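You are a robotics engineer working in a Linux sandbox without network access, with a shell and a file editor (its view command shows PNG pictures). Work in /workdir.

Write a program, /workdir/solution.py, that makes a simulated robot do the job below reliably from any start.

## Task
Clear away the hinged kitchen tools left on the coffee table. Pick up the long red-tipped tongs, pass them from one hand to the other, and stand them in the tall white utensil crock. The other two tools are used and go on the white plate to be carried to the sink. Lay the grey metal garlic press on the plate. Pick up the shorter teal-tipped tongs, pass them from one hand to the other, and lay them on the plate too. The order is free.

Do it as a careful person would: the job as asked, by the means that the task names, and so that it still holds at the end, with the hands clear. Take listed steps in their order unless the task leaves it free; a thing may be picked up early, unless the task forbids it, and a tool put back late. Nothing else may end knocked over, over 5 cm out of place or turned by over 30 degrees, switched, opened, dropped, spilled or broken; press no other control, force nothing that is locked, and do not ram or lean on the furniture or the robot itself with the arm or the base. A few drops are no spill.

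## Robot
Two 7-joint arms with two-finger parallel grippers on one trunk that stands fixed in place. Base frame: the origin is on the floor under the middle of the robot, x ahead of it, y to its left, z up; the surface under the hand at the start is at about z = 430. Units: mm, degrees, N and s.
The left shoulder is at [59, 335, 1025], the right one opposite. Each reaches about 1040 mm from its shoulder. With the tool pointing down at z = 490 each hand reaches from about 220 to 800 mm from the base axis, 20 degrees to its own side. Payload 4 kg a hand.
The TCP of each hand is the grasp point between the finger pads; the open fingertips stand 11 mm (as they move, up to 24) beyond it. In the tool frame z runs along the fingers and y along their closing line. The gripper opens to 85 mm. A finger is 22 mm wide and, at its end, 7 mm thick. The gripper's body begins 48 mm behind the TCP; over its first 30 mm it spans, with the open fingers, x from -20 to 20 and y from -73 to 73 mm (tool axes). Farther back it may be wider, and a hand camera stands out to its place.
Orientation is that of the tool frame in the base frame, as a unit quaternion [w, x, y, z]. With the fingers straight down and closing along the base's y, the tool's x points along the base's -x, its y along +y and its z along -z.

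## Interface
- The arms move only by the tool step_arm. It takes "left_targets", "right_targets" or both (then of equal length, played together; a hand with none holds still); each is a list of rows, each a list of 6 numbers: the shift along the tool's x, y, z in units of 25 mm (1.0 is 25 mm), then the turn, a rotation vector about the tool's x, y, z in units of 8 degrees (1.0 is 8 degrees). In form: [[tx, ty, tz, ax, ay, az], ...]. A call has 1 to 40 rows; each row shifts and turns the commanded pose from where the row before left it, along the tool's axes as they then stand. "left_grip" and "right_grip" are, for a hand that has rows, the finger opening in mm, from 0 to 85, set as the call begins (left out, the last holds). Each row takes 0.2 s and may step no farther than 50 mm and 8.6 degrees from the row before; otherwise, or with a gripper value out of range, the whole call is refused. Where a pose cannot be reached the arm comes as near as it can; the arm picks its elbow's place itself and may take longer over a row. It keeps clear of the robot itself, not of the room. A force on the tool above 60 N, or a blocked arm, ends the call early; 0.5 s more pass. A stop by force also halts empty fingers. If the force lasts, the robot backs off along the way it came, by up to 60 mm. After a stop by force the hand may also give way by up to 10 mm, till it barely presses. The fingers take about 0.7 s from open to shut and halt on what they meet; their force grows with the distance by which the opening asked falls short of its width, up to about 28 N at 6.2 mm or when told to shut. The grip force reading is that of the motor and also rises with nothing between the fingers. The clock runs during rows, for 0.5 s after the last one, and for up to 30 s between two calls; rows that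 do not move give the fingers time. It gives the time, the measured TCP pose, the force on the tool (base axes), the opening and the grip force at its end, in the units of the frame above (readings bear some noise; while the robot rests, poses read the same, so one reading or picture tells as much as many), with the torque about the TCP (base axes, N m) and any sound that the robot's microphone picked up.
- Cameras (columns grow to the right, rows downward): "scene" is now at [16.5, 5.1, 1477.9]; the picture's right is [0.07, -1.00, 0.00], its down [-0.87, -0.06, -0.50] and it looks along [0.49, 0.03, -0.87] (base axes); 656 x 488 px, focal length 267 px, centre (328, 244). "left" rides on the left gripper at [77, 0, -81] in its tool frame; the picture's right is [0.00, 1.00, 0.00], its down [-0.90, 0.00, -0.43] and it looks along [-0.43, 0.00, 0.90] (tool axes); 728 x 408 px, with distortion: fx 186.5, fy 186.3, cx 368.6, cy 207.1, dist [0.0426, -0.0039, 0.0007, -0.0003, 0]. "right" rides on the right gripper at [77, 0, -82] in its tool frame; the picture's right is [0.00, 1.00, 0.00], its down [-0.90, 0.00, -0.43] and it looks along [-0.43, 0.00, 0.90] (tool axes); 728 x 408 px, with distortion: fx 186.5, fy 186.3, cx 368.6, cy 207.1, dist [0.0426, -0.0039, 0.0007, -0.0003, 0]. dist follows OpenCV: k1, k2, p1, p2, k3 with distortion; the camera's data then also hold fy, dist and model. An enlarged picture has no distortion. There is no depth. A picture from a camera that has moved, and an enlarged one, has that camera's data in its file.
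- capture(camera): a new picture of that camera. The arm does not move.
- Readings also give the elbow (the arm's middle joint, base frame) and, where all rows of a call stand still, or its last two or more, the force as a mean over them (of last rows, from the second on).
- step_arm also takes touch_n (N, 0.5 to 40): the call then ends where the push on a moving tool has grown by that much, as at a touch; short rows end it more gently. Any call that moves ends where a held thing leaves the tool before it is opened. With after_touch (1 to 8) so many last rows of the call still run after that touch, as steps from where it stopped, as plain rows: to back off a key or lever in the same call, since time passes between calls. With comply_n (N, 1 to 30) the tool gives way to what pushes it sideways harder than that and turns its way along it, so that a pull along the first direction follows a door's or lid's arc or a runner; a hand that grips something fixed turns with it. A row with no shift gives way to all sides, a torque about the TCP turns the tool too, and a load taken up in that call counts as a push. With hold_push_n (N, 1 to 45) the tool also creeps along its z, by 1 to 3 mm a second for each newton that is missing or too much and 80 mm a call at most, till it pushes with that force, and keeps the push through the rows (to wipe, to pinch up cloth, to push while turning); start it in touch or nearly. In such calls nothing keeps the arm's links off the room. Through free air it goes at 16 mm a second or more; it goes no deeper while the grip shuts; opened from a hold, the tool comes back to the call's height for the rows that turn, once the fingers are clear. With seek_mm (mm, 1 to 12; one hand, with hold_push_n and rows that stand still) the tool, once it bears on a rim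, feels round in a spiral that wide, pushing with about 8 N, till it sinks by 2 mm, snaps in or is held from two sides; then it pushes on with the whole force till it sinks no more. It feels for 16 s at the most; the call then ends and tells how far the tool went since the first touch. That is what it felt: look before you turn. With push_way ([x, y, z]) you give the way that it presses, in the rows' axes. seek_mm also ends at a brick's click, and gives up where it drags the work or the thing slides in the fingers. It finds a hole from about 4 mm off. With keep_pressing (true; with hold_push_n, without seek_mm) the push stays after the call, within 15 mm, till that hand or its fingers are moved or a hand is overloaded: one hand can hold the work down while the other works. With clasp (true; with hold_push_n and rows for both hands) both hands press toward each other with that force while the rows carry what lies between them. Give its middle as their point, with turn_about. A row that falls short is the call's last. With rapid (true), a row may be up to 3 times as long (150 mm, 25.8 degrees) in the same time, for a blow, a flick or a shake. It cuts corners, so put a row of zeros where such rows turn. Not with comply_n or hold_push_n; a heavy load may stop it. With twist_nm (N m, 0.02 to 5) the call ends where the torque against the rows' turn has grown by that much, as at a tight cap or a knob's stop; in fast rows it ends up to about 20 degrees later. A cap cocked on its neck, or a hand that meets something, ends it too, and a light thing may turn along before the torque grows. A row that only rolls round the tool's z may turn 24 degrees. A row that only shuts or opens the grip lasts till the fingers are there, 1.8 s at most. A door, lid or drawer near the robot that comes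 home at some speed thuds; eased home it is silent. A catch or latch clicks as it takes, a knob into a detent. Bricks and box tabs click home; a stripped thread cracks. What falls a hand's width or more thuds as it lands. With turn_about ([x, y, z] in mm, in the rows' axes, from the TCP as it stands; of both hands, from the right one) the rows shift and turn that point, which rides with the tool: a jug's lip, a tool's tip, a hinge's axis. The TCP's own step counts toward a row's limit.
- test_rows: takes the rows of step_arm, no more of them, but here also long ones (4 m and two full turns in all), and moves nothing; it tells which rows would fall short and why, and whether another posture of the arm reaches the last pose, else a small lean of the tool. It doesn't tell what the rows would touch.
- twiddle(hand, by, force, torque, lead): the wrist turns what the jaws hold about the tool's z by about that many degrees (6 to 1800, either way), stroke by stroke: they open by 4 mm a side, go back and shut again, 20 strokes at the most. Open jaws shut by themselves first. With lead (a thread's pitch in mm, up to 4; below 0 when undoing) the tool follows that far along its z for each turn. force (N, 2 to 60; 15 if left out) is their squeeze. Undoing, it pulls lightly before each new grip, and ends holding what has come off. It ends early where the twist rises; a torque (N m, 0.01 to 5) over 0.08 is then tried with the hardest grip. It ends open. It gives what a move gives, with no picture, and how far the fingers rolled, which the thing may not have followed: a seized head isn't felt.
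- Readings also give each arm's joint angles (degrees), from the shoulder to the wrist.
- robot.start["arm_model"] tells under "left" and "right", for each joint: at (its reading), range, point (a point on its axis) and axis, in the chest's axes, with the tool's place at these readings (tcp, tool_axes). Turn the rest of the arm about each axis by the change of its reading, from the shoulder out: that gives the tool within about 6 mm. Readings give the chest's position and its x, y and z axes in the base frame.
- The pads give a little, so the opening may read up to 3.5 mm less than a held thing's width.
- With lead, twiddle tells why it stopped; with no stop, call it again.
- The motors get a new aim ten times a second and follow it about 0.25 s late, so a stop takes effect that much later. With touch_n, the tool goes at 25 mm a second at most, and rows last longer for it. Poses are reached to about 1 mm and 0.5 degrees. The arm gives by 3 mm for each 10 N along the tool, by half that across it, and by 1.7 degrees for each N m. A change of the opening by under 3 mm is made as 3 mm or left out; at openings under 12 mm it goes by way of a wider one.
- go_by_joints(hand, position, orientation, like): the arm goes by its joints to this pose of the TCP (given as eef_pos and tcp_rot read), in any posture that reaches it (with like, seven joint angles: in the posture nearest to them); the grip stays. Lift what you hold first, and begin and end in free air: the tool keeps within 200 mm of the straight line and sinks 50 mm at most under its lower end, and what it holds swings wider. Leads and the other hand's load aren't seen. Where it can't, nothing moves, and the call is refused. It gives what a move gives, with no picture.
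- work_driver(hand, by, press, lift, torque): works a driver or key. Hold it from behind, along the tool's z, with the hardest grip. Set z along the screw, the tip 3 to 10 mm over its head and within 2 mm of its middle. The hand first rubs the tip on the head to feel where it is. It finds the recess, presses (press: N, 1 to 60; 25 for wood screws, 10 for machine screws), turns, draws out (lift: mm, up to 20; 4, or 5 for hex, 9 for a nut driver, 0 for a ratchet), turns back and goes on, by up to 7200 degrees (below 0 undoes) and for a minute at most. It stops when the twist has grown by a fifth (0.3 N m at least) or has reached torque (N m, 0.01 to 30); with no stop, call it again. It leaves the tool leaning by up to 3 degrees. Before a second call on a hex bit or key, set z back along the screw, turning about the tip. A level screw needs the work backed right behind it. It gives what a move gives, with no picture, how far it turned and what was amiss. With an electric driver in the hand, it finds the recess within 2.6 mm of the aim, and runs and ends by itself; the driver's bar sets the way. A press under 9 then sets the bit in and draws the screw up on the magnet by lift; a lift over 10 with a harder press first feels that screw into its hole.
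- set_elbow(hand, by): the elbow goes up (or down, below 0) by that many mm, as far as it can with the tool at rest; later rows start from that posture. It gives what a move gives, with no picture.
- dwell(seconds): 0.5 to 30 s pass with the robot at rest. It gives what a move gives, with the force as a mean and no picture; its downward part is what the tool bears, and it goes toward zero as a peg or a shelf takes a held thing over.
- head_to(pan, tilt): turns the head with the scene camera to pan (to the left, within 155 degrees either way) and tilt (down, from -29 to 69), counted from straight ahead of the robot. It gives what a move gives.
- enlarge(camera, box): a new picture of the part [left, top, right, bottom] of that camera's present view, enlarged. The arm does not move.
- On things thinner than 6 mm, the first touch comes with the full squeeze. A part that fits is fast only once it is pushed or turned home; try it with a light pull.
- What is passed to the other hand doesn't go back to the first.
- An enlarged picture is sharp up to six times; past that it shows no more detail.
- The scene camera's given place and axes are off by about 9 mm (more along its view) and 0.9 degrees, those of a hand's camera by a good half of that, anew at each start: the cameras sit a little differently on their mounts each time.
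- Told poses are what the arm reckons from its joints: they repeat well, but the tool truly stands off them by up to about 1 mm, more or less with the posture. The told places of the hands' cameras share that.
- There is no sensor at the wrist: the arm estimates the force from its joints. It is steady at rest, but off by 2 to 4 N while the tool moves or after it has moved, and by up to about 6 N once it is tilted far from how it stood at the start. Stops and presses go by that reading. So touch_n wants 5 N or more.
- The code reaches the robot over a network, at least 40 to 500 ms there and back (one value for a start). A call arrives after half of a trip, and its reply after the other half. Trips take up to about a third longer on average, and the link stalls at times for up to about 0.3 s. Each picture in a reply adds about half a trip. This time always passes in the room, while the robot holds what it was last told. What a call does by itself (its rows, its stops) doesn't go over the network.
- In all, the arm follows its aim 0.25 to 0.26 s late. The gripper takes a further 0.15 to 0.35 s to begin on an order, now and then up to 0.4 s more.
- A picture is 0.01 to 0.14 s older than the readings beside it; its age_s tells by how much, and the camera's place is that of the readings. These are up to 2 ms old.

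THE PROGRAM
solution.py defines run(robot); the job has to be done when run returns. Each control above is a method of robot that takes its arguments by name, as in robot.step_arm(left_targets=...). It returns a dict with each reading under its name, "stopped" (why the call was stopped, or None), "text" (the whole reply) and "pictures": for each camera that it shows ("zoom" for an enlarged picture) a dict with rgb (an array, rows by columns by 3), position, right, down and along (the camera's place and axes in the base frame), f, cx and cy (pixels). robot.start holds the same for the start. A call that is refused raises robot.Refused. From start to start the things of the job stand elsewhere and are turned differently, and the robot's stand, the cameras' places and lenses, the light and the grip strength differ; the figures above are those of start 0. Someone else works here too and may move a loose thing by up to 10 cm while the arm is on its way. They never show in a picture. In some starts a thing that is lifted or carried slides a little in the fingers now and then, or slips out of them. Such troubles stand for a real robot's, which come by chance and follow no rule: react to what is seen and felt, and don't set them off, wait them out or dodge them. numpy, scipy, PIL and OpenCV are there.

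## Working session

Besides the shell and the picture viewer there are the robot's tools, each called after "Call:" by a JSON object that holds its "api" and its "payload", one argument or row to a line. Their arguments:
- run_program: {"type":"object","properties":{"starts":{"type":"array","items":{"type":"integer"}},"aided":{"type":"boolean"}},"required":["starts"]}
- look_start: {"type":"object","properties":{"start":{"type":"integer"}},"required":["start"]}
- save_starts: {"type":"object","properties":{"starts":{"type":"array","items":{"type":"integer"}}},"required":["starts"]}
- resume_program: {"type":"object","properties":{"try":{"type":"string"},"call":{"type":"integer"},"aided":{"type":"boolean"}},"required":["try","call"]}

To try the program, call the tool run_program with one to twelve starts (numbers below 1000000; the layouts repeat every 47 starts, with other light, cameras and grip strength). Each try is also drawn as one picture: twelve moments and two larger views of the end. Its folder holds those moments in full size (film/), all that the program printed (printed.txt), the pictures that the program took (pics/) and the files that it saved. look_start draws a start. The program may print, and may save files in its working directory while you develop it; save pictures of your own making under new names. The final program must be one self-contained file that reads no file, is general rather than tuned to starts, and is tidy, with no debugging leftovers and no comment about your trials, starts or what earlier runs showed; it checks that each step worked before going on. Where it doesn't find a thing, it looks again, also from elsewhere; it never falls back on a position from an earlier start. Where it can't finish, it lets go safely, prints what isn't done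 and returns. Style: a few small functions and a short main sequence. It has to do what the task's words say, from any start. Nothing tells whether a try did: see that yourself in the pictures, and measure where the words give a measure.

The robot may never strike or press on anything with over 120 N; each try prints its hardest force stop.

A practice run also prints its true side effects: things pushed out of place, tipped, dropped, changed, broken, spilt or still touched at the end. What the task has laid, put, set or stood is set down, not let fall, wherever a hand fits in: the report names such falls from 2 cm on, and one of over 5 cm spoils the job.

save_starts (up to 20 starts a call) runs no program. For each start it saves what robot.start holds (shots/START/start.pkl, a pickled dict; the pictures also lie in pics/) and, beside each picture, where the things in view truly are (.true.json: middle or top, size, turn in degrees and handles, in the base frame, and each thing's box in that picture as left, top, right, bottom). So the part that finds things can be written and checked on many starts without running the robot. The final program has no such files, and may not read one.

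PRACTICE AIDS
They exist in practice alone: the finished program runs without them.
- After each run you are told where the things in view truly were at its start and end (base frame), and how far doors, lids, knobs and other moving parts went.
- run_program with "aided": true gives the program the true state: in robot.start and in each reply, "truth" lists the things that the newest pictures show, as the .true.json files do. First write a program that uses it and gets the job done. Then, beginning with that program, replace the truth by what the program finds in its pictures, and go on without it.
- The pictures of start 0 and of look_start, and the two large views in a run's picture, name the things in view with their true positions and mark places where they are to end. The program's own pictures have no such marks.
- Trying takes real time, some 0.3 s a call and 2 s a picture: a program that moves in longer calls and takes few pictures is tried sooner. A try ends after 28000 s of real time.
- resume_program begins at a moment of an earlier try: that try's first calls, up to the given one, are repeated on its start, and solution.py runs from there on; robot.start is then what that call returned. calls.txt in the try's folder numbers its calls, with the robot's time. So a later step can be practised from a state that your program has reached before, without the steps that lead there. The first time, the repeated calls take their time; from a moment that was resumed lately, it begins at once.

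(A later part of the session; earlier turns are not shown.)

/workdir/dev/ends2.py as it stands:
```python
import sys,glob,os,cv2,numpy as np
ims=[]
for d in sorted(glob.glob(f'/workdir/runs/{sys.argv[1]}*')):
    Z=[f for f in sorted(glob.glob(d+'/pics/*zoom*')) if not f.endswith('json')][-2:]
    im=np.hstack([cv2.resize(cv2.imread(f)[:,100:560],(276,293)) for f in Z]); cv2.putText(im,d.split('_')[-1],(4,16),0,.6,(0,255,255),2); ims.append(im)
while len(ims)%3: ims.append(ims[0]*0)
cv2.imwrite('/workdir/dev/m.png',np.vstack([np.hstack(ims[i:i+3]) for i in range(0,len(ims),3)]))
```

View /workdir/dev/m.png

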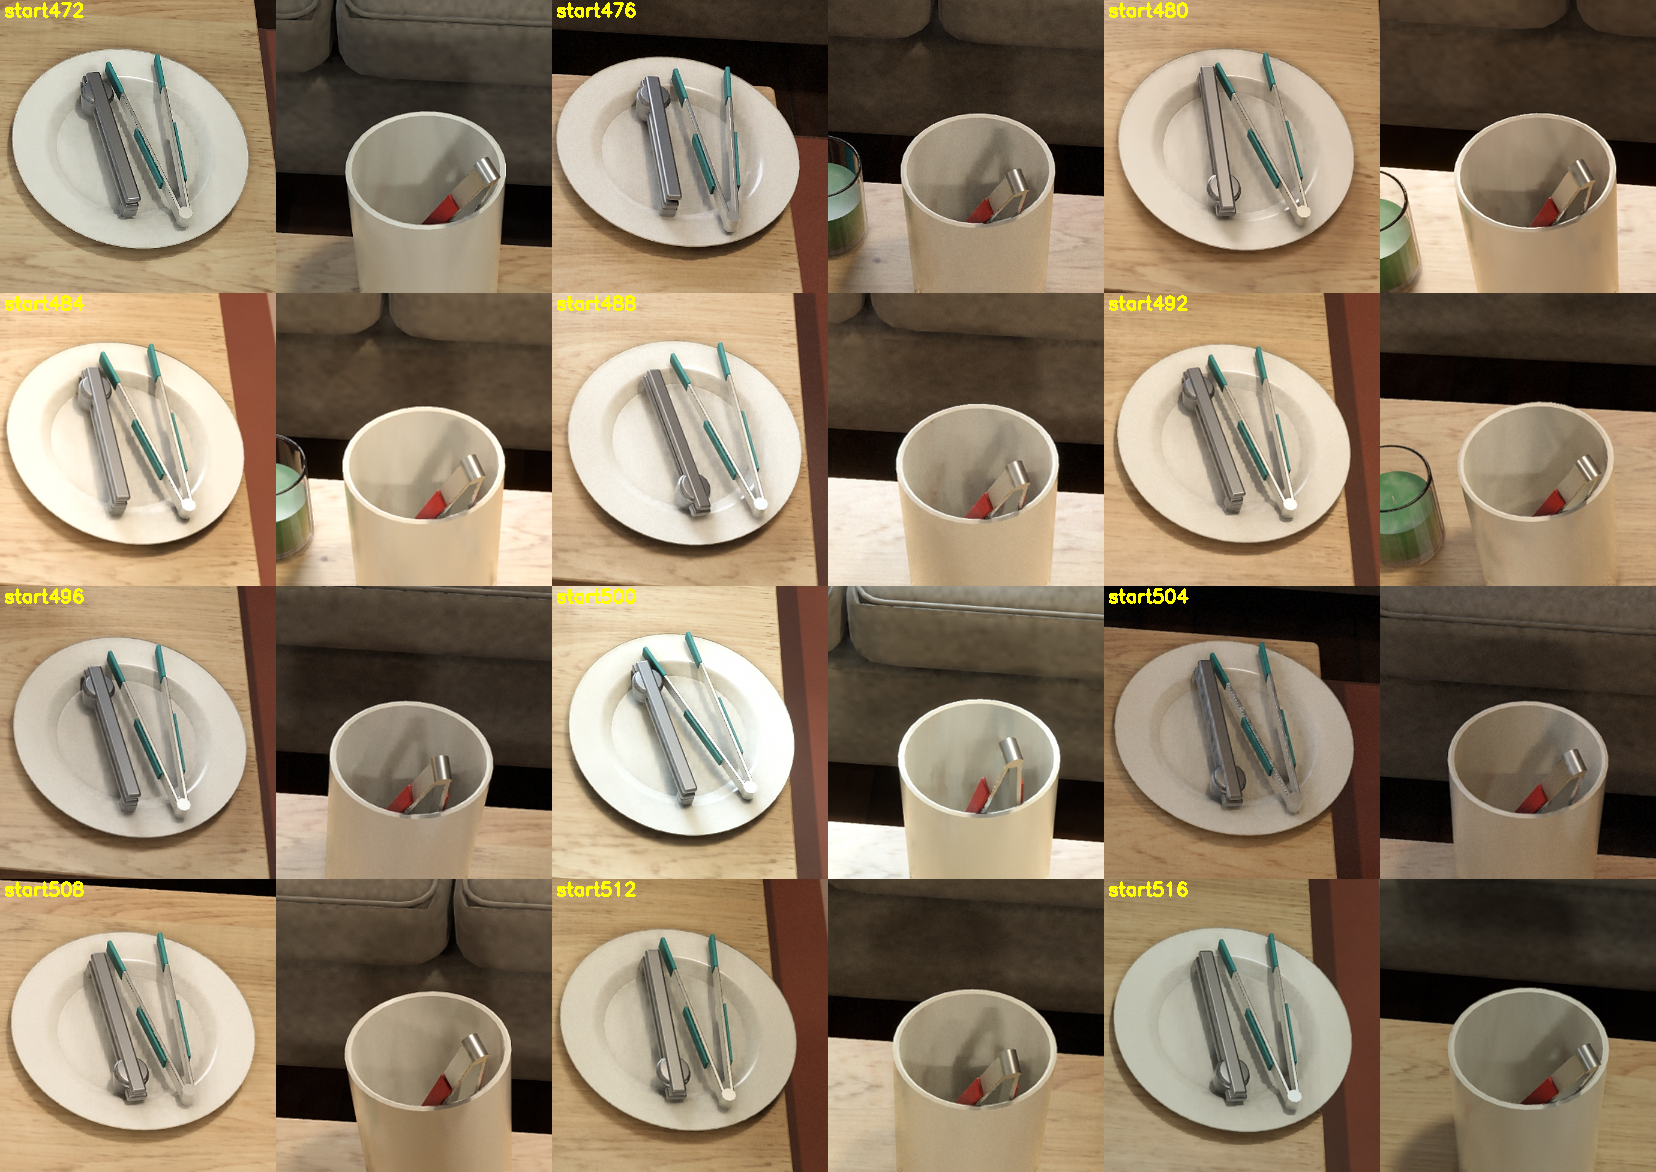

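View /workdir/runs/026_start476/film.png

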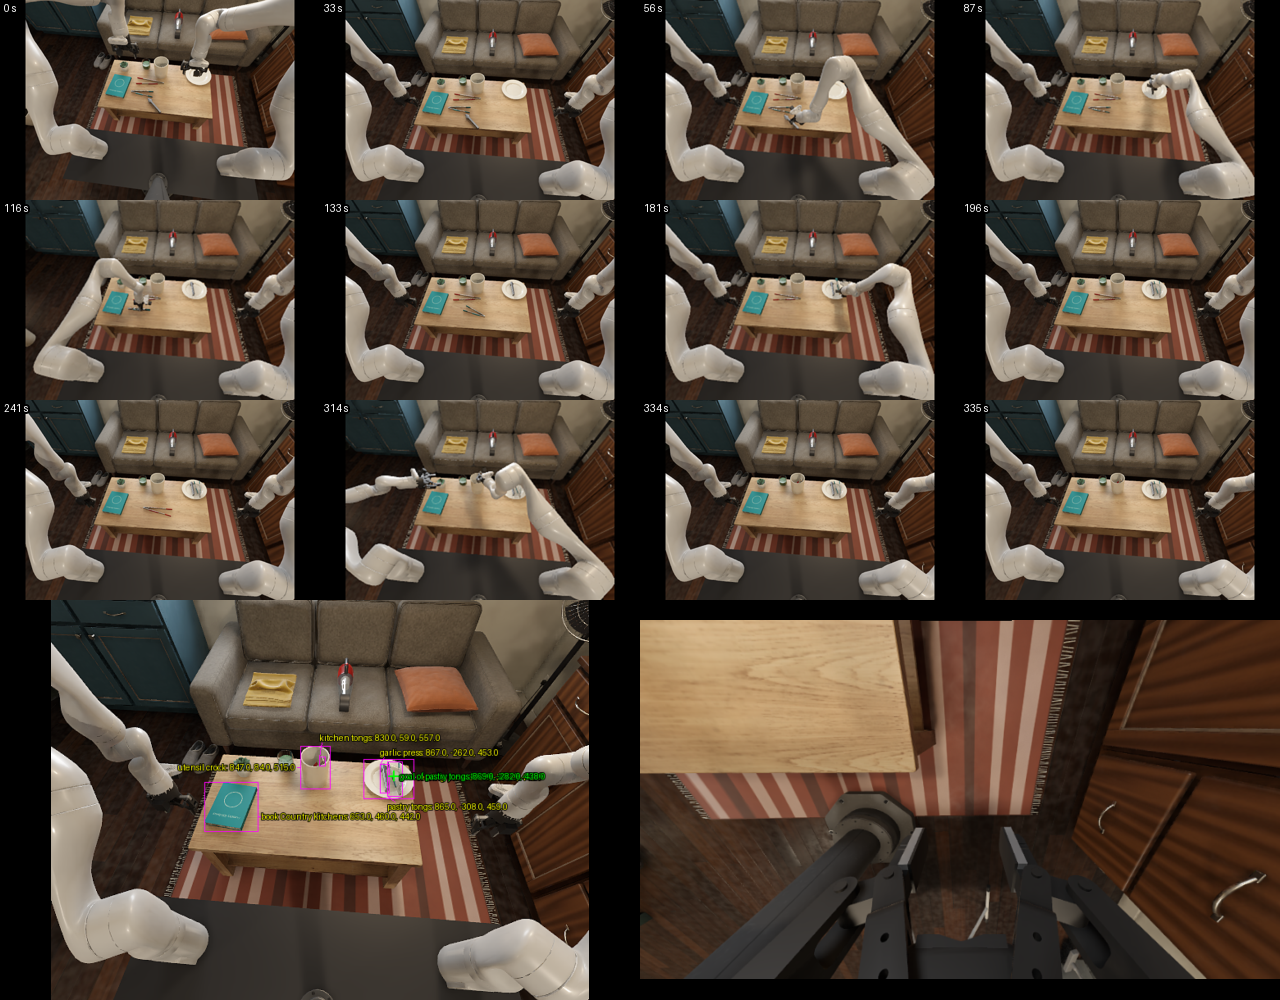

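Call:
{"api": "run_program", "payload": {
  "starts": [473,477,481,485,489,493,497,501,505,509,513,517]
}}

```text
start 473: the program ran to its end; ended at 286 s after 138 calls; force stops 0; side effects: none; picture: runs/027_start473/film.png
truly, at the start (base frame, mm): kitchen tongs middle [619.0, 281.0, 439.0], turned 174.0 degrees; utensil crock middle [859.0, 209.0, 515.0], turned -172.0 degrees; garlic press middle [611.0, 62.0, 442.0], turned 90.0 degrees; serving plate middle [713.0, -258.0, 442.0], turned -88.0 degrees; pastry tongs middle [479.0, 278.0, 439.0], turned -25.0 degrees; garlic press lever middle [629.0, 62.0, 457.0], turned to -0.0 degrees (shut 0.0, open 150.0)
truly, at the end (base frame, mm): kitchen tongs middle [851.0, 180.0, 557.0], turned 135.0 degrees; utensil crock middle [859.0, 209.0, 515.0], turned -172.0 degrees; garlic press middle [713.0, -236.0, 452.0], turned 96.0 degrees; serving plate middle [712.0, -258.0, 442.0], turned -88.0 degrees; pastry tongs middle [715.0, -275.0, 459.0], turned -83.0 degrees; book Country Kitchens middle [590.0, 562.0, 442.0], turned 84.0 degrees; pastry tongs arm middle [720.0, -302.0, 460.0], turned to -0.0 degrees (shut 0.0, open 14.0); succulent middle [800.0, 552.0, 482.0], turned 0.0 degrees
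truly, parts that move: garlic press lever turns from 0 (shut) to 150 (open) degrees: -0 at the start, -0 to -0 on the way, -0 at the end; pastry tongs arm turns from 0 (shut) to 14 (open) degrees: -0 at the start, -0 to 13.5 on the way, -0 at the end; kitchen tongs arm turns from 0 (shut) to 14 (open) degrees: -0 at the start, -0 to 13.5 on the way, -0 at the end
All three tools are cleared away.

start 477: the program ran to its end; ended at 278 s after 158 calls; force stops 0; side effects: none; picture: runs/027_start477/film.png
truly, at the start (base frame, mm): kitchen tongs middle [705.0, 168.0, 439.0], turned 0.0 degrees; utensil crock middle [878.0, 30.0, 515.0], turned 34.0 degrees; garlic press middle [556.0, -202.0, 442.0], turned 52.0 degrees; serving plate middle [791.0, -234.0, 442.0], turned -98.0 degrees; pastry tongs middle [630.0, 224.0, 439.0], turned -5.0 degrees; garlic press lever middle [570.0, -213.0, 457.0], turned to -0.0 degrees (shut 0.0, open 150.0)
truly, at the end (base frame, mm): kitchen tongs middle [861.0, 6.0, 557.0], turned 116.0 degrees; utensil crock middle [878.0, 30.0, 515.0], turned 34.0 degrees; garlic press middle [786.0, -213.0, 452.0], turned -83.0 degrees; serving plate middle [792.0, -234.0, 442.0], turned -98.0 degrees; pastry tongs middle [793.0, -260.0, 459.0], turned -82.0 degrees; book Country Kitchens middle [640.0, 453.0, 442.0], turned 84.0 degrees
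truly, parts that move: garlic press lever turns from 0 (shut) to 150 (open) degrees: -0 at the start, -0 to -0 on the way, -0 at the end; kitchen tongs arm turns from 0 (shut) to 14 (open) degrees: -0 at the start, -0 to 13.5 on the way, -0 at the end; pastry tongs arm turns from 0 (shut) to 14 (open) degrees: -0 at the start, -0 to 13.5 on the way, -0 at the end
All three tools are cleared away.

start 481: the program ran to its end; ended at 225 s after 137 calls; force stops 0; side effects: none; picture: runs/027_start481/film.png
truly, at the start (base frame, mm): kitchen tongs middle [707.0, 223.0, 439.0], turned -1.0 degrees; utensil crock middle [854.0, 158.0, 515.0], turned -146.0 degrees; garlic press middle [521.0, 42.0, 442.0], turned -55.0 degrees; serving plate middle [579.0, -186.0, 442.0], turned -81.0 degrees; pastry tongs middle [451.0, 207.0, 439.0], turned 45.0 degrees; garlic press lever middle [506.0, 32.0, 457.0], turned to -0.0 degrees (shut 0.0, open 150.0)
truly, at the end (base frame, mm): kitchen tongs middle [842.0, 131.0, 557.0], turned 128.0 degrees; utensil crock middle [854.0, 158.0, 515.0], turned -146.0 degrees; garlic press middle [574.0, -166.0, 452.0], turned -74.0 degrees; serving plate middle [579.0, -186.0, 442.0], turned -81.0 degrees; pastry tongs middle [586.0, -203.0, 459.0], turned -74.0 degrees; book Country Kitchens middle [540.0, 548.0, 442.0], turned 84.0 degrees; succulent middle [750.0, 538.0, 482.0], turned 0.0 degrees; pastry tongs arm middle [595.0, -229.0, 460.0], turned to -0.0 degrees (shut 0.0, open 14.0); garlic press lever middle [556.0, -172.0, 465.0], turned to -0.0 degrees (shut 0.0, open 150.0)
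truly, parts that move: garlic press lever turns from 0 (shut) to 150 (open) degrees: -0 at the start, -0 to -0 on the way, -0 at the end; pastry tongs arm turns from 0 (shut) to 14 (open) degrees: -0 at the start, -0 to 13.5 on the way, -0 at the end; kitchen tongs arm turns from 0 (shut) to 14 (open) degrees: -0 at the start, -0 to 13.5 on the way, -0 at the end
All three tools are cleared away.

start 485: the program ran to its end; ended at 340 s after 220 calls; force stops 0; side effects: none; picture: runs/027_start485/film.png
truly, at the start (base frame, mm): kitchen tongs middle [705.0, 235.0, 439.0], turned 0.0 degrees; utensil crock middle [950.0, -137.0, 515.0], turned 87.0 degrees; garlic press middle [865.0, 75.0, 442.0], turned 47.0 degrees; serving plate middle [593.0, -138.0, 442.0], turned -1.0 degrees; pastry tongs middle [549.0, 241.0, 439.0], turned -59.0 degrees; pastry tongs arm middle [566.0, 218.0, 439.0], turned to -0.0 degrees (shut 0.0, open 14.0)
truly, at the end (base frame, mm): kitchen tongs middle [927.0, -158.0, 557.0], turned 102.0 degrees; utensil crock middle [950.0, -137.0, 515.0], turned 87.0 degrees; garlic press middle [585.0, -126.0, 452.0], turned -70.0 degrees; serving plate middle [596.0, -148.0, 442.0], turned -3.0 degrees; pastry tongs middle [596.0, -164.0, 459.0], turned -71.0 degrees; book Country Kitchens middle [640.0, 520.0, 442.0], turned 84.0 degrees; pastry tongs arm middle [607.0, -190.0, 460.0], turned to -0.0 degrees (shut 0.0, open 14.0)
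truly, parts that move: pastry tongs arm turns from 0 (shut) to 14 (open) degrees: -0 at the start, -0 to 13.5 on the way, -0 at the end; garlic press lever turns from 0 (shut) to 150 (open) degrees: -0 at the start, -0 to -0 on the way, -0 at the end; kitchen tongs arm turns from 0 (shut) to 14 (open) degrees: -0 at the start, -0 to 13.5 on the way, -0 at the end
no way to grip the garlic press
the garlic press slipped out of the left hand
All three tools are cleared away.

start 489: the program ran to its end; ended at 257 s after 136 calls; force stops 0; side effects: none; picture: runs/027_start489/film.png
truly, at the start (base frame, mm): kitchen tongs middle [664.0, 214.0, 439.0], turned -173.0 degrees; utensil crock middle [817.0, 109.0, 515.0], turned 1.0 degrees; garlic press middle [685.0, -30.0, 442.0], turned 78.0 degrees; serving plate middle [621.0, -219.0, 442.0], turned 7.0 degrees; pastry tongs middle [523.0, 124.0, 439.0], turned -18.0 degrees; garlic press lever middle [703.0, -34.0, 457.0], turned to -0.0 degrees (shut 0.0, open 150.0)
truly, at the end (base frame, mm): kitchen tongs middle [805.0, 82.0, 557.0], turned 126.0 degrees; utensil crock middle [817.0, 109.0, 515.0], turned 1.0 degrees; garlic press middle [617.0, -197.0, 452.0], turned 101.0 degrees; serving plate middle [621.0, -219.0, 442.0], turned 7.0 degrees; pastry tongs middle [622.0, -246.0, 459.0], turned -78.0 degrees; book Country Kitchens middle [590.0, 468.0, 442.0], turned 84.0 degrees; pastry tongs arm middle [630.0, -273.0, 461.0], turned to -0.0 degrees (shut 0.0, open 14.0); succulent middle [800.0, 458.0, 482.0], turned 0.0 degrees; garlic press lever middle [636.0, -194.0, 465.0], turned to -0.0 degrees (shut 0.0, open 150.0)
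truly, parts that move: garlic press lever turns from 0 (shut) to 150 (open) degrees: -0 at the start, -0 to -0 on the way, -0 at the end; pastry tongs arm turns from 0 (shut) to 14 (open) degrees: -0 at the start, -0 to 13.5 on the way, -0 at the end; kitchen tongs arm turns from 0 (shut) to 14 (open) degrees: -0 at the start, -0 to 13.5 on the way, -0 at the end
All three tools are cleared away.

start 493: the program ran to its end; ended at 260 s after 140 calls; force stops 0; side effects: none; picture: runs/027_start493/film.png
truly, at the start (base frame, mm): kitchen tongs middle [649.0, 238.0, 439.0], turned -1.0 degrees; utensil crock middle [825.0, 126.0, 515.0], turned 153.0 degrees; garlic press middle [511.0, 60.0, 442.0], turned 90.0 degrees; serving plate middle [661.0, -169.0, 442.0], turned 109.0 degrees; pastry tongs middle [416.0, 283.0, 439.0], turned -11.0 degrees; garlic press lever middle [529.0, 60.0, 457.0], turned to -0.0 degrees (shut 0.0, open 150.0); jar candle middle [750.0, 340.0, 475.0], turned 0.0 degrees; kitchen tongs arm middle [684.0, 239.0, 439.0], turned to -0.0 degrees (shut 0.0, open 14.0)
truly, at the end (base frame, mm): kitchen tongs middle [808.0, 101.0, 557.0], turned 118.0 degrees; utensil crock middle [825.0, 126.0, 515.0], turned 153.0 degrees; garlic press middle [657.0, -148.0, 452.0], turned 105.0 degrees; serving plate middle [661.0, -169.0, 442.0], turned 109.0 degrees; pastry tongs middle [665.0, -187.0, 459.0], turned -75.0 degrees; book Country Kitchens middle [490.0, 560.0, 442.0], turned 84.0 degrees; succulent middle [700.0, 550.0, 482.0], turned 0.0 degrees; jar candle middle [750.0, 340.0, 475.0], turned 0.0 degrees
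truly, parts that move: garlic press lever turns from 0 (shut) to 150 (open) degrees: -0 at the start, -0 to -0 on the way, -0 at the end; kitchen tongs arm turns from 0 (shut) to 14 (open) degrees: -0 at the start, -0 to 13.5 on the way, -0 at the end; pastry tongs arm turns from 0 (shut) to 14 (open) degrees: -0 at the start, -0 to 13.5 on the way, -0 at the end
All three tools are cleared away.

start 497: the program ran to its end; ended at 264 s after 137 calls; force stops 0; side effects: none; picture: runs/027_start497/film.png
truly, at the start (base frame, mm): kitchen tongs middle [636.0, 265.0, 439.0], turned 172.0 degrees; utensil crock middle [940.0, 32.0, 515.0], turned 7.0 degrees; garlic press middle [638.0, 12.0, 442.0], turned -18.0 degrees; serving plate middle [694.0, -236.0, 442.0], turned 9.0 degrees; pastry tongs middle [509.0, 242.0, 439.0], turned 6.0 degrees; garlic press lever middle [632.0, -5.0, 457.0], turned to -0.0 degrees (shut 0.0, open 150.0)
truly, at the end (base frame, mm): kitchen tongs middle [919.0, 7.0, 558.0], turned 113.0 degrees; utensil crock middle [940.0, 32.0, 515.0], turned 7.0 degrees; garlic press middle [689.0, -214.0, 452.0], turned -82.0 degrees; serving plate middle [694.0, -236.0, 442.0], turned 9.0 degrees; pastry tongs middle [692.0, -263.0, 459.0], turned -81.0 degrees; book Country Kitchens middle [599.0, 510.0, 442.0], turned 84.0 degrees; pastry tongs arm middle [698.0, -291.0, 461.0], turned to -0.0 degrees (shut 0.0, open 14.0); succulent middle [809.0, 500.0, 482.0], turned 0.0 degrees; garlic press lever middle [670.0, -217.0, 465.0], turned to -0.0 degrees (shut 0.0, open 150.0)
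truly, parts that move: garlic press lever turns from 0 (shut) to 150 (open) degrees: -0 at the start, -0 to -0 on the way, -0 at the end; pastry tongs arm turns from 0 (shut) to 14 (open) degrees: -0 at the start, -0 to 13.5 on the way, -0 at the end; kitchen tongs arm turns from 0 (shut) to 14 (open) degrees: -0 at the start, -0 to 13.5 on the way, -0 at the end
All three tools are cleared away.

start 501: the program ran to its end; ended at 261 s after 161 calls; force stops 0; side effects: none; picture: runs/027_start501/film.png
truly, at the start (base frame, mm): kitchen tongs middle [777.0, 262.0, 439.0], turned 1.0 degrees; utensil crock middle [920.0, 86.0, 515.0], turned 3.0 degrees; garlic press middle [678.0, 226.0, 442.0], turned 163.0 degrees; serving plate middle [659.0, -175.0, 442.0], turned -29.0 degrees; pastry tongs middle [516.0, 328.0, 439.0], turned -92.0 degrees
truly, at the end (base frame, mm): kitchen tongs middle [904.0, 61.0, 557.0], turned 120.0 degrees; utensil crock middle [920.0, 86.0, 515.0], turned 3.0 degrees; garlic press middle [665.0, -155.0, 452.0], turned 74.0 degrees; serving plate middle [659.0, -175.0, 442.0], turned -29.0 degrees; pastry tongs middle [653.0, -202.0, 459.0], turned -105.0 degrees; book Country Kitchens middle [659.0, 560.0, 442.0], turned 84.0 degrees; pastry tongs arm middle [648.0, -230.0, 461.0], turned to -0.0 degrees (shut 0.0, open 14.0)
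truly, parts that move: pastry tongs arm turns from 0 (shut) to 14 (open) degrees: -0 at the start, -0 to 13.5 on the way, -0 at the end; garlic press lever turns from 0 (shut) to 150 (open) degrees: -0 at the start, -0 to -0 on the way, -0 at the end; kitchen tongs arm turns from 0 (shut) to 14 (open) degrees: -0 at the start, -0 to 13.5 on the way, -0 at the end
All three tools are cleared away.

start 505: the program ran to its end; ended at 268 s after 161 calls; force stops 0; side effects: none; picture: runs/027_start505/film.png
truly, at the start (base frame, mm): kitchen tongs middle [741.0, 173.0, 439.0], turned -79.0 degrees; utensil crock middle [787.0, -45.0, 515.0], turned 137.0 degrees; garlic press middle [536.0, -3.0, 442.0], turned -101.0 degrees; serving plate middle [520.0, -212.0, 442.0], turned -87.0 degrees; pastry tongs middle [421.0, 291.0, 439.0], turned 156.0 degrees
truly, at the end (base frame, mm): kitchen tongs middle [773.0, -73.0, 557.0], turned 121.0 degrees; utensil crock middle [787.0, -45.0, 515.0], turned 137.0 degrees; garlic press middle [512.0, -190.0, 452.0], turned -75.0 degrees; serving plate middle [520.0, -212.0, 442.0], turned -87.0 degrees; pastry tongs middle [517.0, -230.0, 459.0], turned -75.0 degrees; book Country Kitchens middle [484.0, 510.0, 442.0], turned 84.0 degrees; succulent middle [694.0, 500.0, 482.0], turned 0.0 degrees; pastry tongs arm middle [527.0, -256.0, 460.0], turned to -0.0 degrees (shut 0.0, open 14.0); garlic press lever middle [494.0, -195.0, 465.0], turned to -0.0 degrees (shut 0.0, open 150.0); jar candle middle [744.0, 290.0, 475.0], turned 0.0 degrees
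truly, parts that move: pastry tongs arm turns from 0 (shut) to 14 (open) degrees: -0 at the start, -0 to 13.5 on the way, -0 at the end; garlic press lever turns from 0 (shut) to 150 (open) degrees: -0 at the start, -0 to 0.1 on the way, -0 at the end; kitchen tongs arm turns from 0 (shut) to 14 (open) degrees: -0 at the start, -0 to 13.5 on the way, -0 at the end
All three tools are cleared away.

start 509: the program ran to its end; ended at 265 s after 143 calls; force stops 0; side effects: none; picture: runs/027_start509/film.png
truly, at the start (base frame, mm): kitchen tongs middle [712.0, 163.0, 439.0], turned 158.0 degrees; utensil crock middle [896.0, 89.0, 515.0], turned 24.0 degrees; garlic press middle [496.0, -31.0, 437.0], turned 94.0 degrees; serving plate middle [820.0, -266.0, 442.0], turned -161.0 degrees; pastry tongs middle [583.0, 205.0, 439.0], turned -165.0 degrees; garlic press lever middle [513.0, -29.0, 453.0], turned to -0.0 degrees (shut 0.0, open 150.0); pastry tongs arm middle [556.0, 196.0, 439.0], turned to -0.0 degrees (shut 0.0, open 14.0); kitchen tongs arm middle [678.0, 175.0, 439.0], turned to -0.0 degrees (shut 0.0, open 14.0)
truly, at the end (base frame, mm): kitchen tongs middle [870.0, 63.0, 563.0], turned 113.0 degrees; utensil crock middle [896.0, 89.0, 515.0], turned 24.0 degrees; garlic press middle [815.0, -243.0, 453.0], turned 95.0 degrees; serving plate middle [820.0, -266.0, 442.0], turned -161.0 degrees; pastry tongs middle [815.0, -283.0, 459.0], turned -85.0 degrees; book Country Kitchens middle [664.0, 460.0, 442.0], turned 84.0 degrees
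truly, parts that move: garlic press lever turns from 0 (shut) to 150 (open) degrees: -0 at the start, -0 to 1 on the way, -0 at the end; pastry tongs arm turns from 0 (shut) to 14 (open) degrees: -0 at the start, -0 to 13.5 on the way, -0 at the end; kitchen tongs arm turns from 0 (shut) to 14 (open) degrees: -0 at the start, -0 to 13.5 on the way, -0 at the end
All three tools are cleared away.

start 513: the program ran to its end; ended at 226 s after 136 calls; force stops 0; side effects: none; picture: runs/027_start513/film.png
truly, at the start (base frame, mm): kitchen tongs middle [655.0, 185.0, 439.0], turned 168.0 degrees; utensil crock middle [858.0, 36.0, 515.0], turned -115.0 degrees; garlic press middle [611.0, -58.0, 442.0], turned 90.0 degrees; serving plate middle [728.0, -254.0, 442.0], turned 87.0 degrees; pastry tongs middle [453.0, -49.0, 439.0], turned -6.0 degrees
truly, at the end (base frame, mm): kitchen tongs middle [842.0, 5.0, 561.0], turned 129.0 degrees; utensil crock middle [858.0, 36.0, 515.0], turned -115.0 degrees; garlic press middle [725.0, -233.0, 452.0], turned 97.0 degrees; serving plate middle [728.0, -254.0, 442.0], turned 87.0 degrees; pastry tongs middle [728.0, -281.0, 459.0], turned -83.0 degrees; book Country Kitchens middle [590.0, 442.0, 442.0], turned 84.0 degrees; pastry tongs arm middle [734.0, -309.0, 461.0], turned to -0.0 degrees (shut 0.0, open 14.0); succulent middle [800.0, 432.0, 482.0], turned 0.0 degrees
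truly, parts that move: garlic press lever turns from 0 (shut) to 150 (open) degrees: -0 at the start, -0 to -0 on the way, -0 at the end; kitchen tongs arm turns from 0 (shut) to 14 (open) degrees: -0 at the start, -0 to 13.5 on the way, -0 at the end; pastry tongs arm turns from 0 (shut) to 14 (open) degrees: -0 at the start, -0 to 13.5 on the way, -0 at the end
All three tools are cleared away.

start 517: the program ran to its end; ended at 241 s after 136 calls; force stops 0; side effects: none; picture: runs/027_start517/film.png
truly, at the start (base frame, mm): kitchen tongs middle [689.0, 161.0, 439.0], turned 111.0 degrees; utensil crock middle [870.0, -4.0, 515.0], turned -73.0 degrees; garlic press middle [676.0, -44.0, 442.0], turned -107.0 degrees; serving plate middle [549.0, -264.0, 442.0], turned -87.0 degrees; pastry tongs middle [507.0, 40.0, 439.0], turned -94.0 degrees
truly, at the end (base frame, mm): kitchen tongs middle [850.0, -28.0, 558.0], turned 109.0 degrees; utensil crock middle [870.0, -4.0, 515.0], turned -73.0 degrees; garlic press middle [545.0, -244.0, 452.0], turned -82.0 degrees; serving plate middle [549.0, -264.0, 442.0], turned -87.0 degrees; pastry tongs middle [555.0, -281.0, 459.0], turned -82.0 degrees; book Country Kitchens middle [629.0, 460.0, 442.0], turned 84.0 degrees; pastry tongs arm middle [561.0, -308.0, 460.0], turned to -0.0 degrees (shut 0.0, open 14.0); garlic press lever middle [527.0, -247.0, 465.0], turned to -0.0 degrees (shut 0.0, open 150.0)
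truly, parts that move: garlic press lever turns from 0 (shut) to 150 (open) degrees: -0 at the start, -0 to -0 on the way, -0 at the end; kitchen tongs arm turns from 0 (shut) to 14 (open) degrees: -0 at the start, -0 to 13.5 on the way, -0 at the end; pastry tongs arm turns from 0 (shut) to 14 (open) degrees: -0 at the start, -0 to 13.5 on the way, -0 at the end
All three tools are cleared away.
```

```bash
cd /workdir && python3 dev/ends2.py 027 && cmp solution.py old/solution_023.py && echo unchanged && python3 -m py_compile solution.py && grep -nE "open\(|imread|imwrite|pickle|truth|np\.load|np\.save|environ" solution.py; grep -n "print(" solution.py; echo; for d in runs/02[3-7]_*/; do n=$(grep -c slipped $d/printed.txt); [ $n -gt 0 ] && echo $d $n; done; ls -d runs/02[3-7]_*/ | wc -l; cat runs/02[3-7]_*/printed.txt | grep -c slipped
```

```text
unchanged
926:            print(setback)
927:    print("Not done: " + ", ".join(undone) if undone else "All three tools are cleared away.")

runs/023_start342/ 1
runs/025_start499/ 1
runs/025_start503/ 1
runs/026_start476/ 2
runs/026_start484/ 2
runs/026_start504/ 1
runs/026_start512/ 1
runs/027_start485/ 1
52
10
```

View /workdir/dev/m.png

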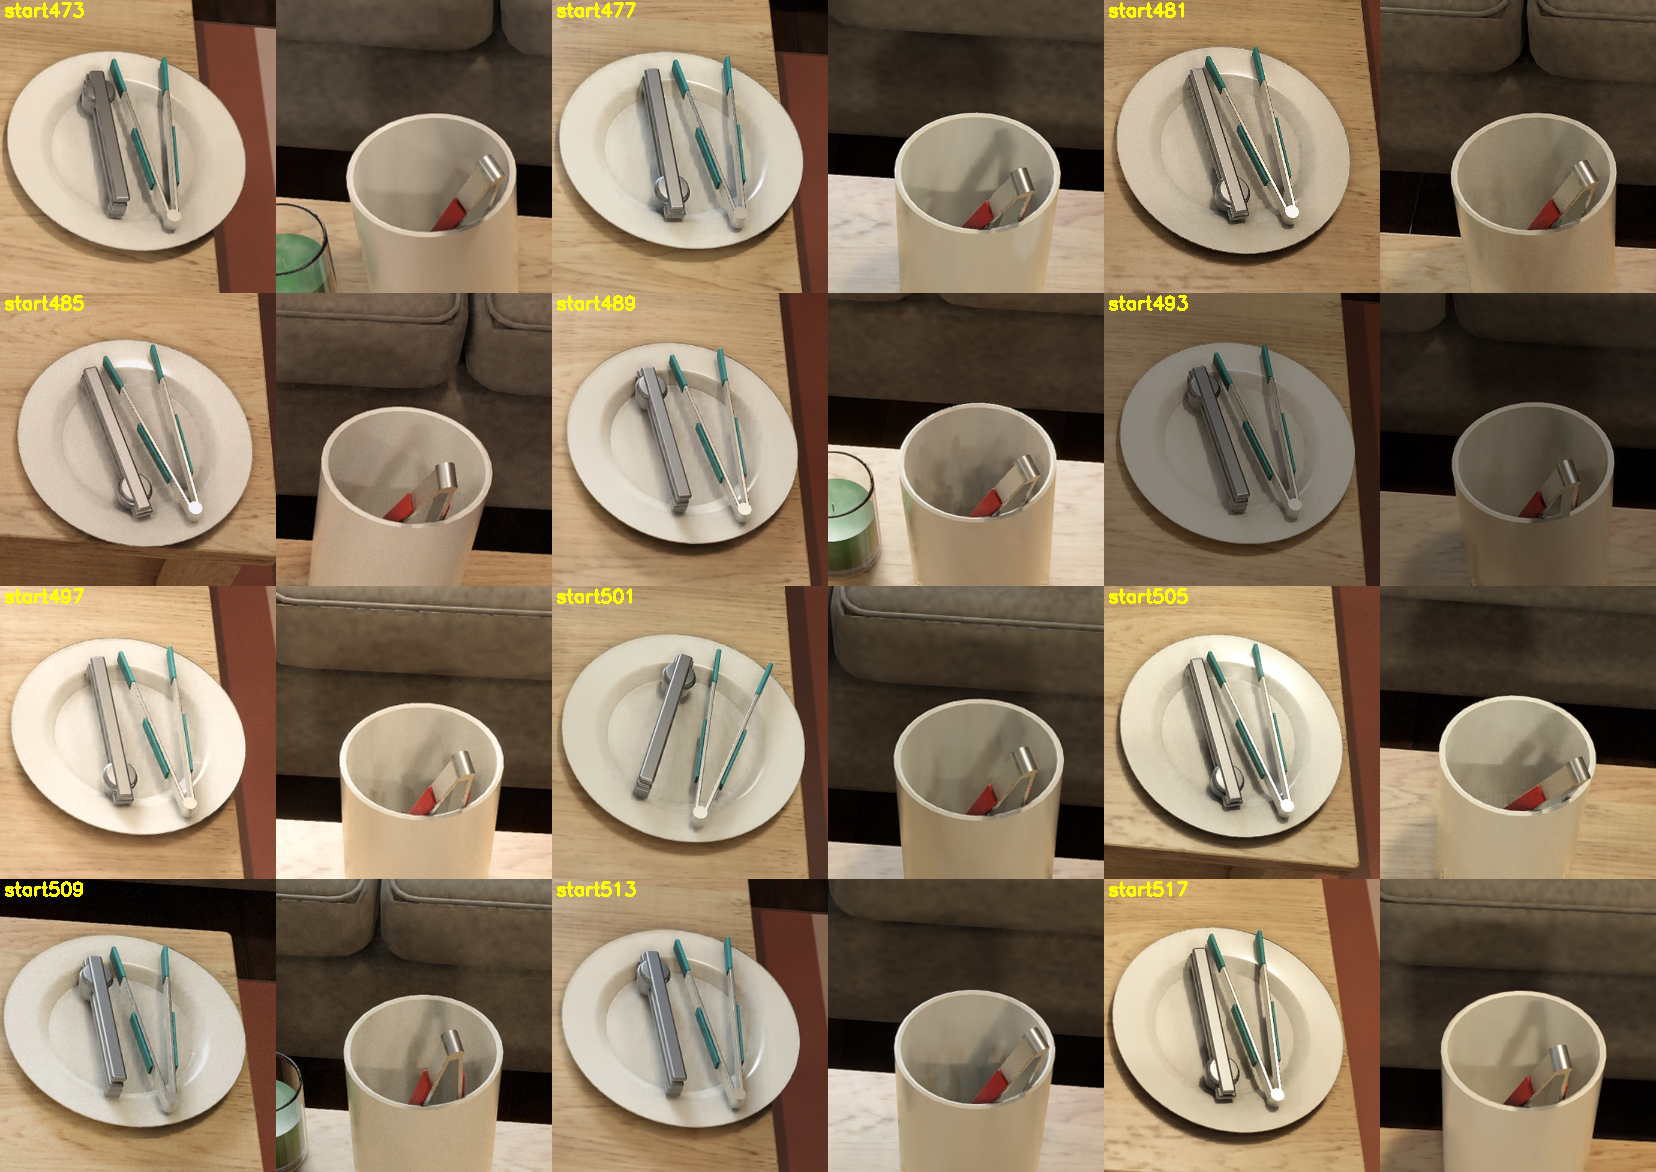

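View /workdir/runs/027_start485/film.png

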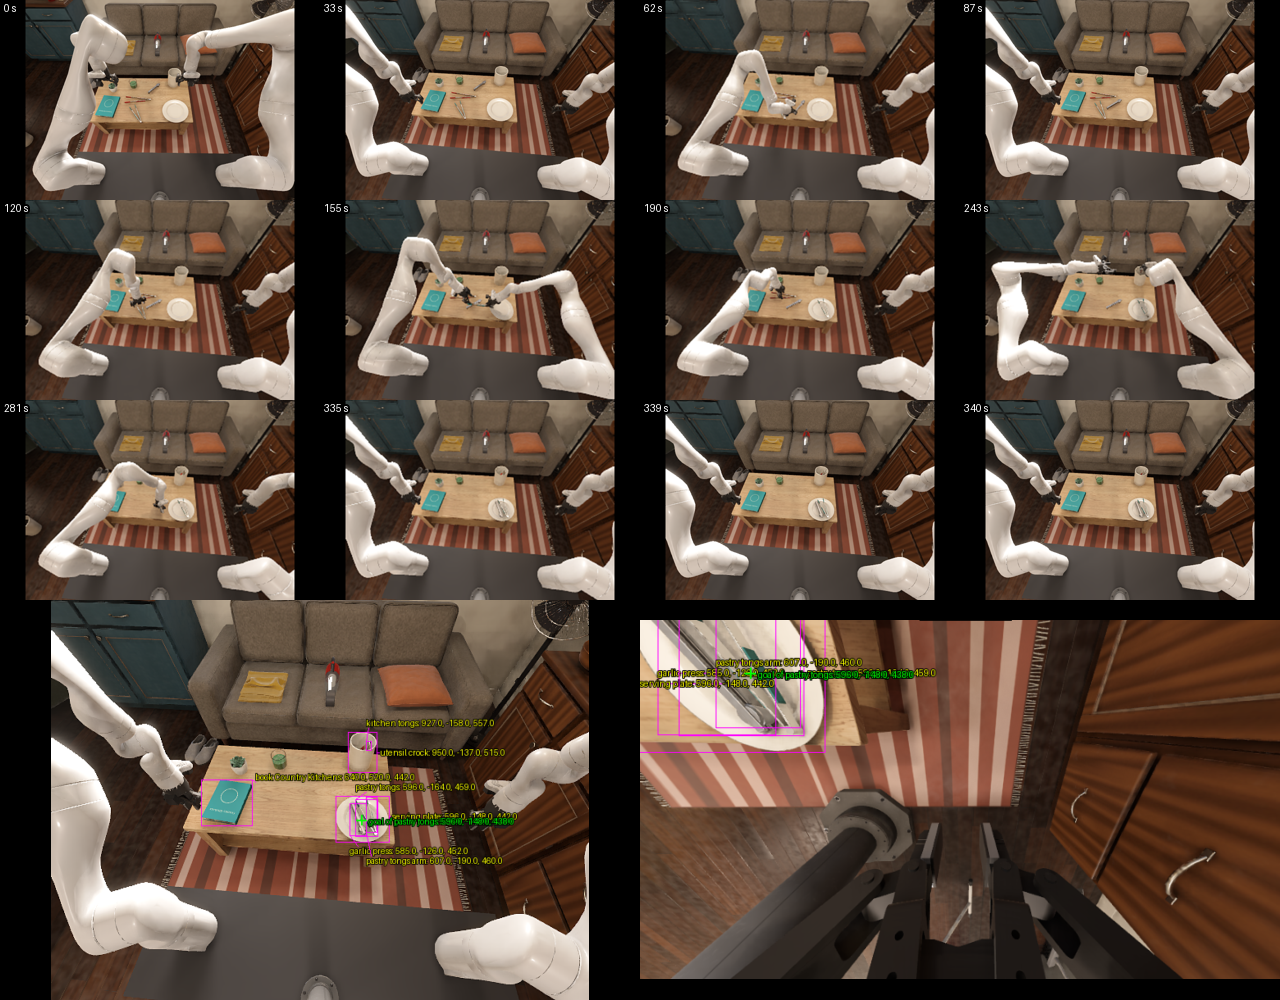

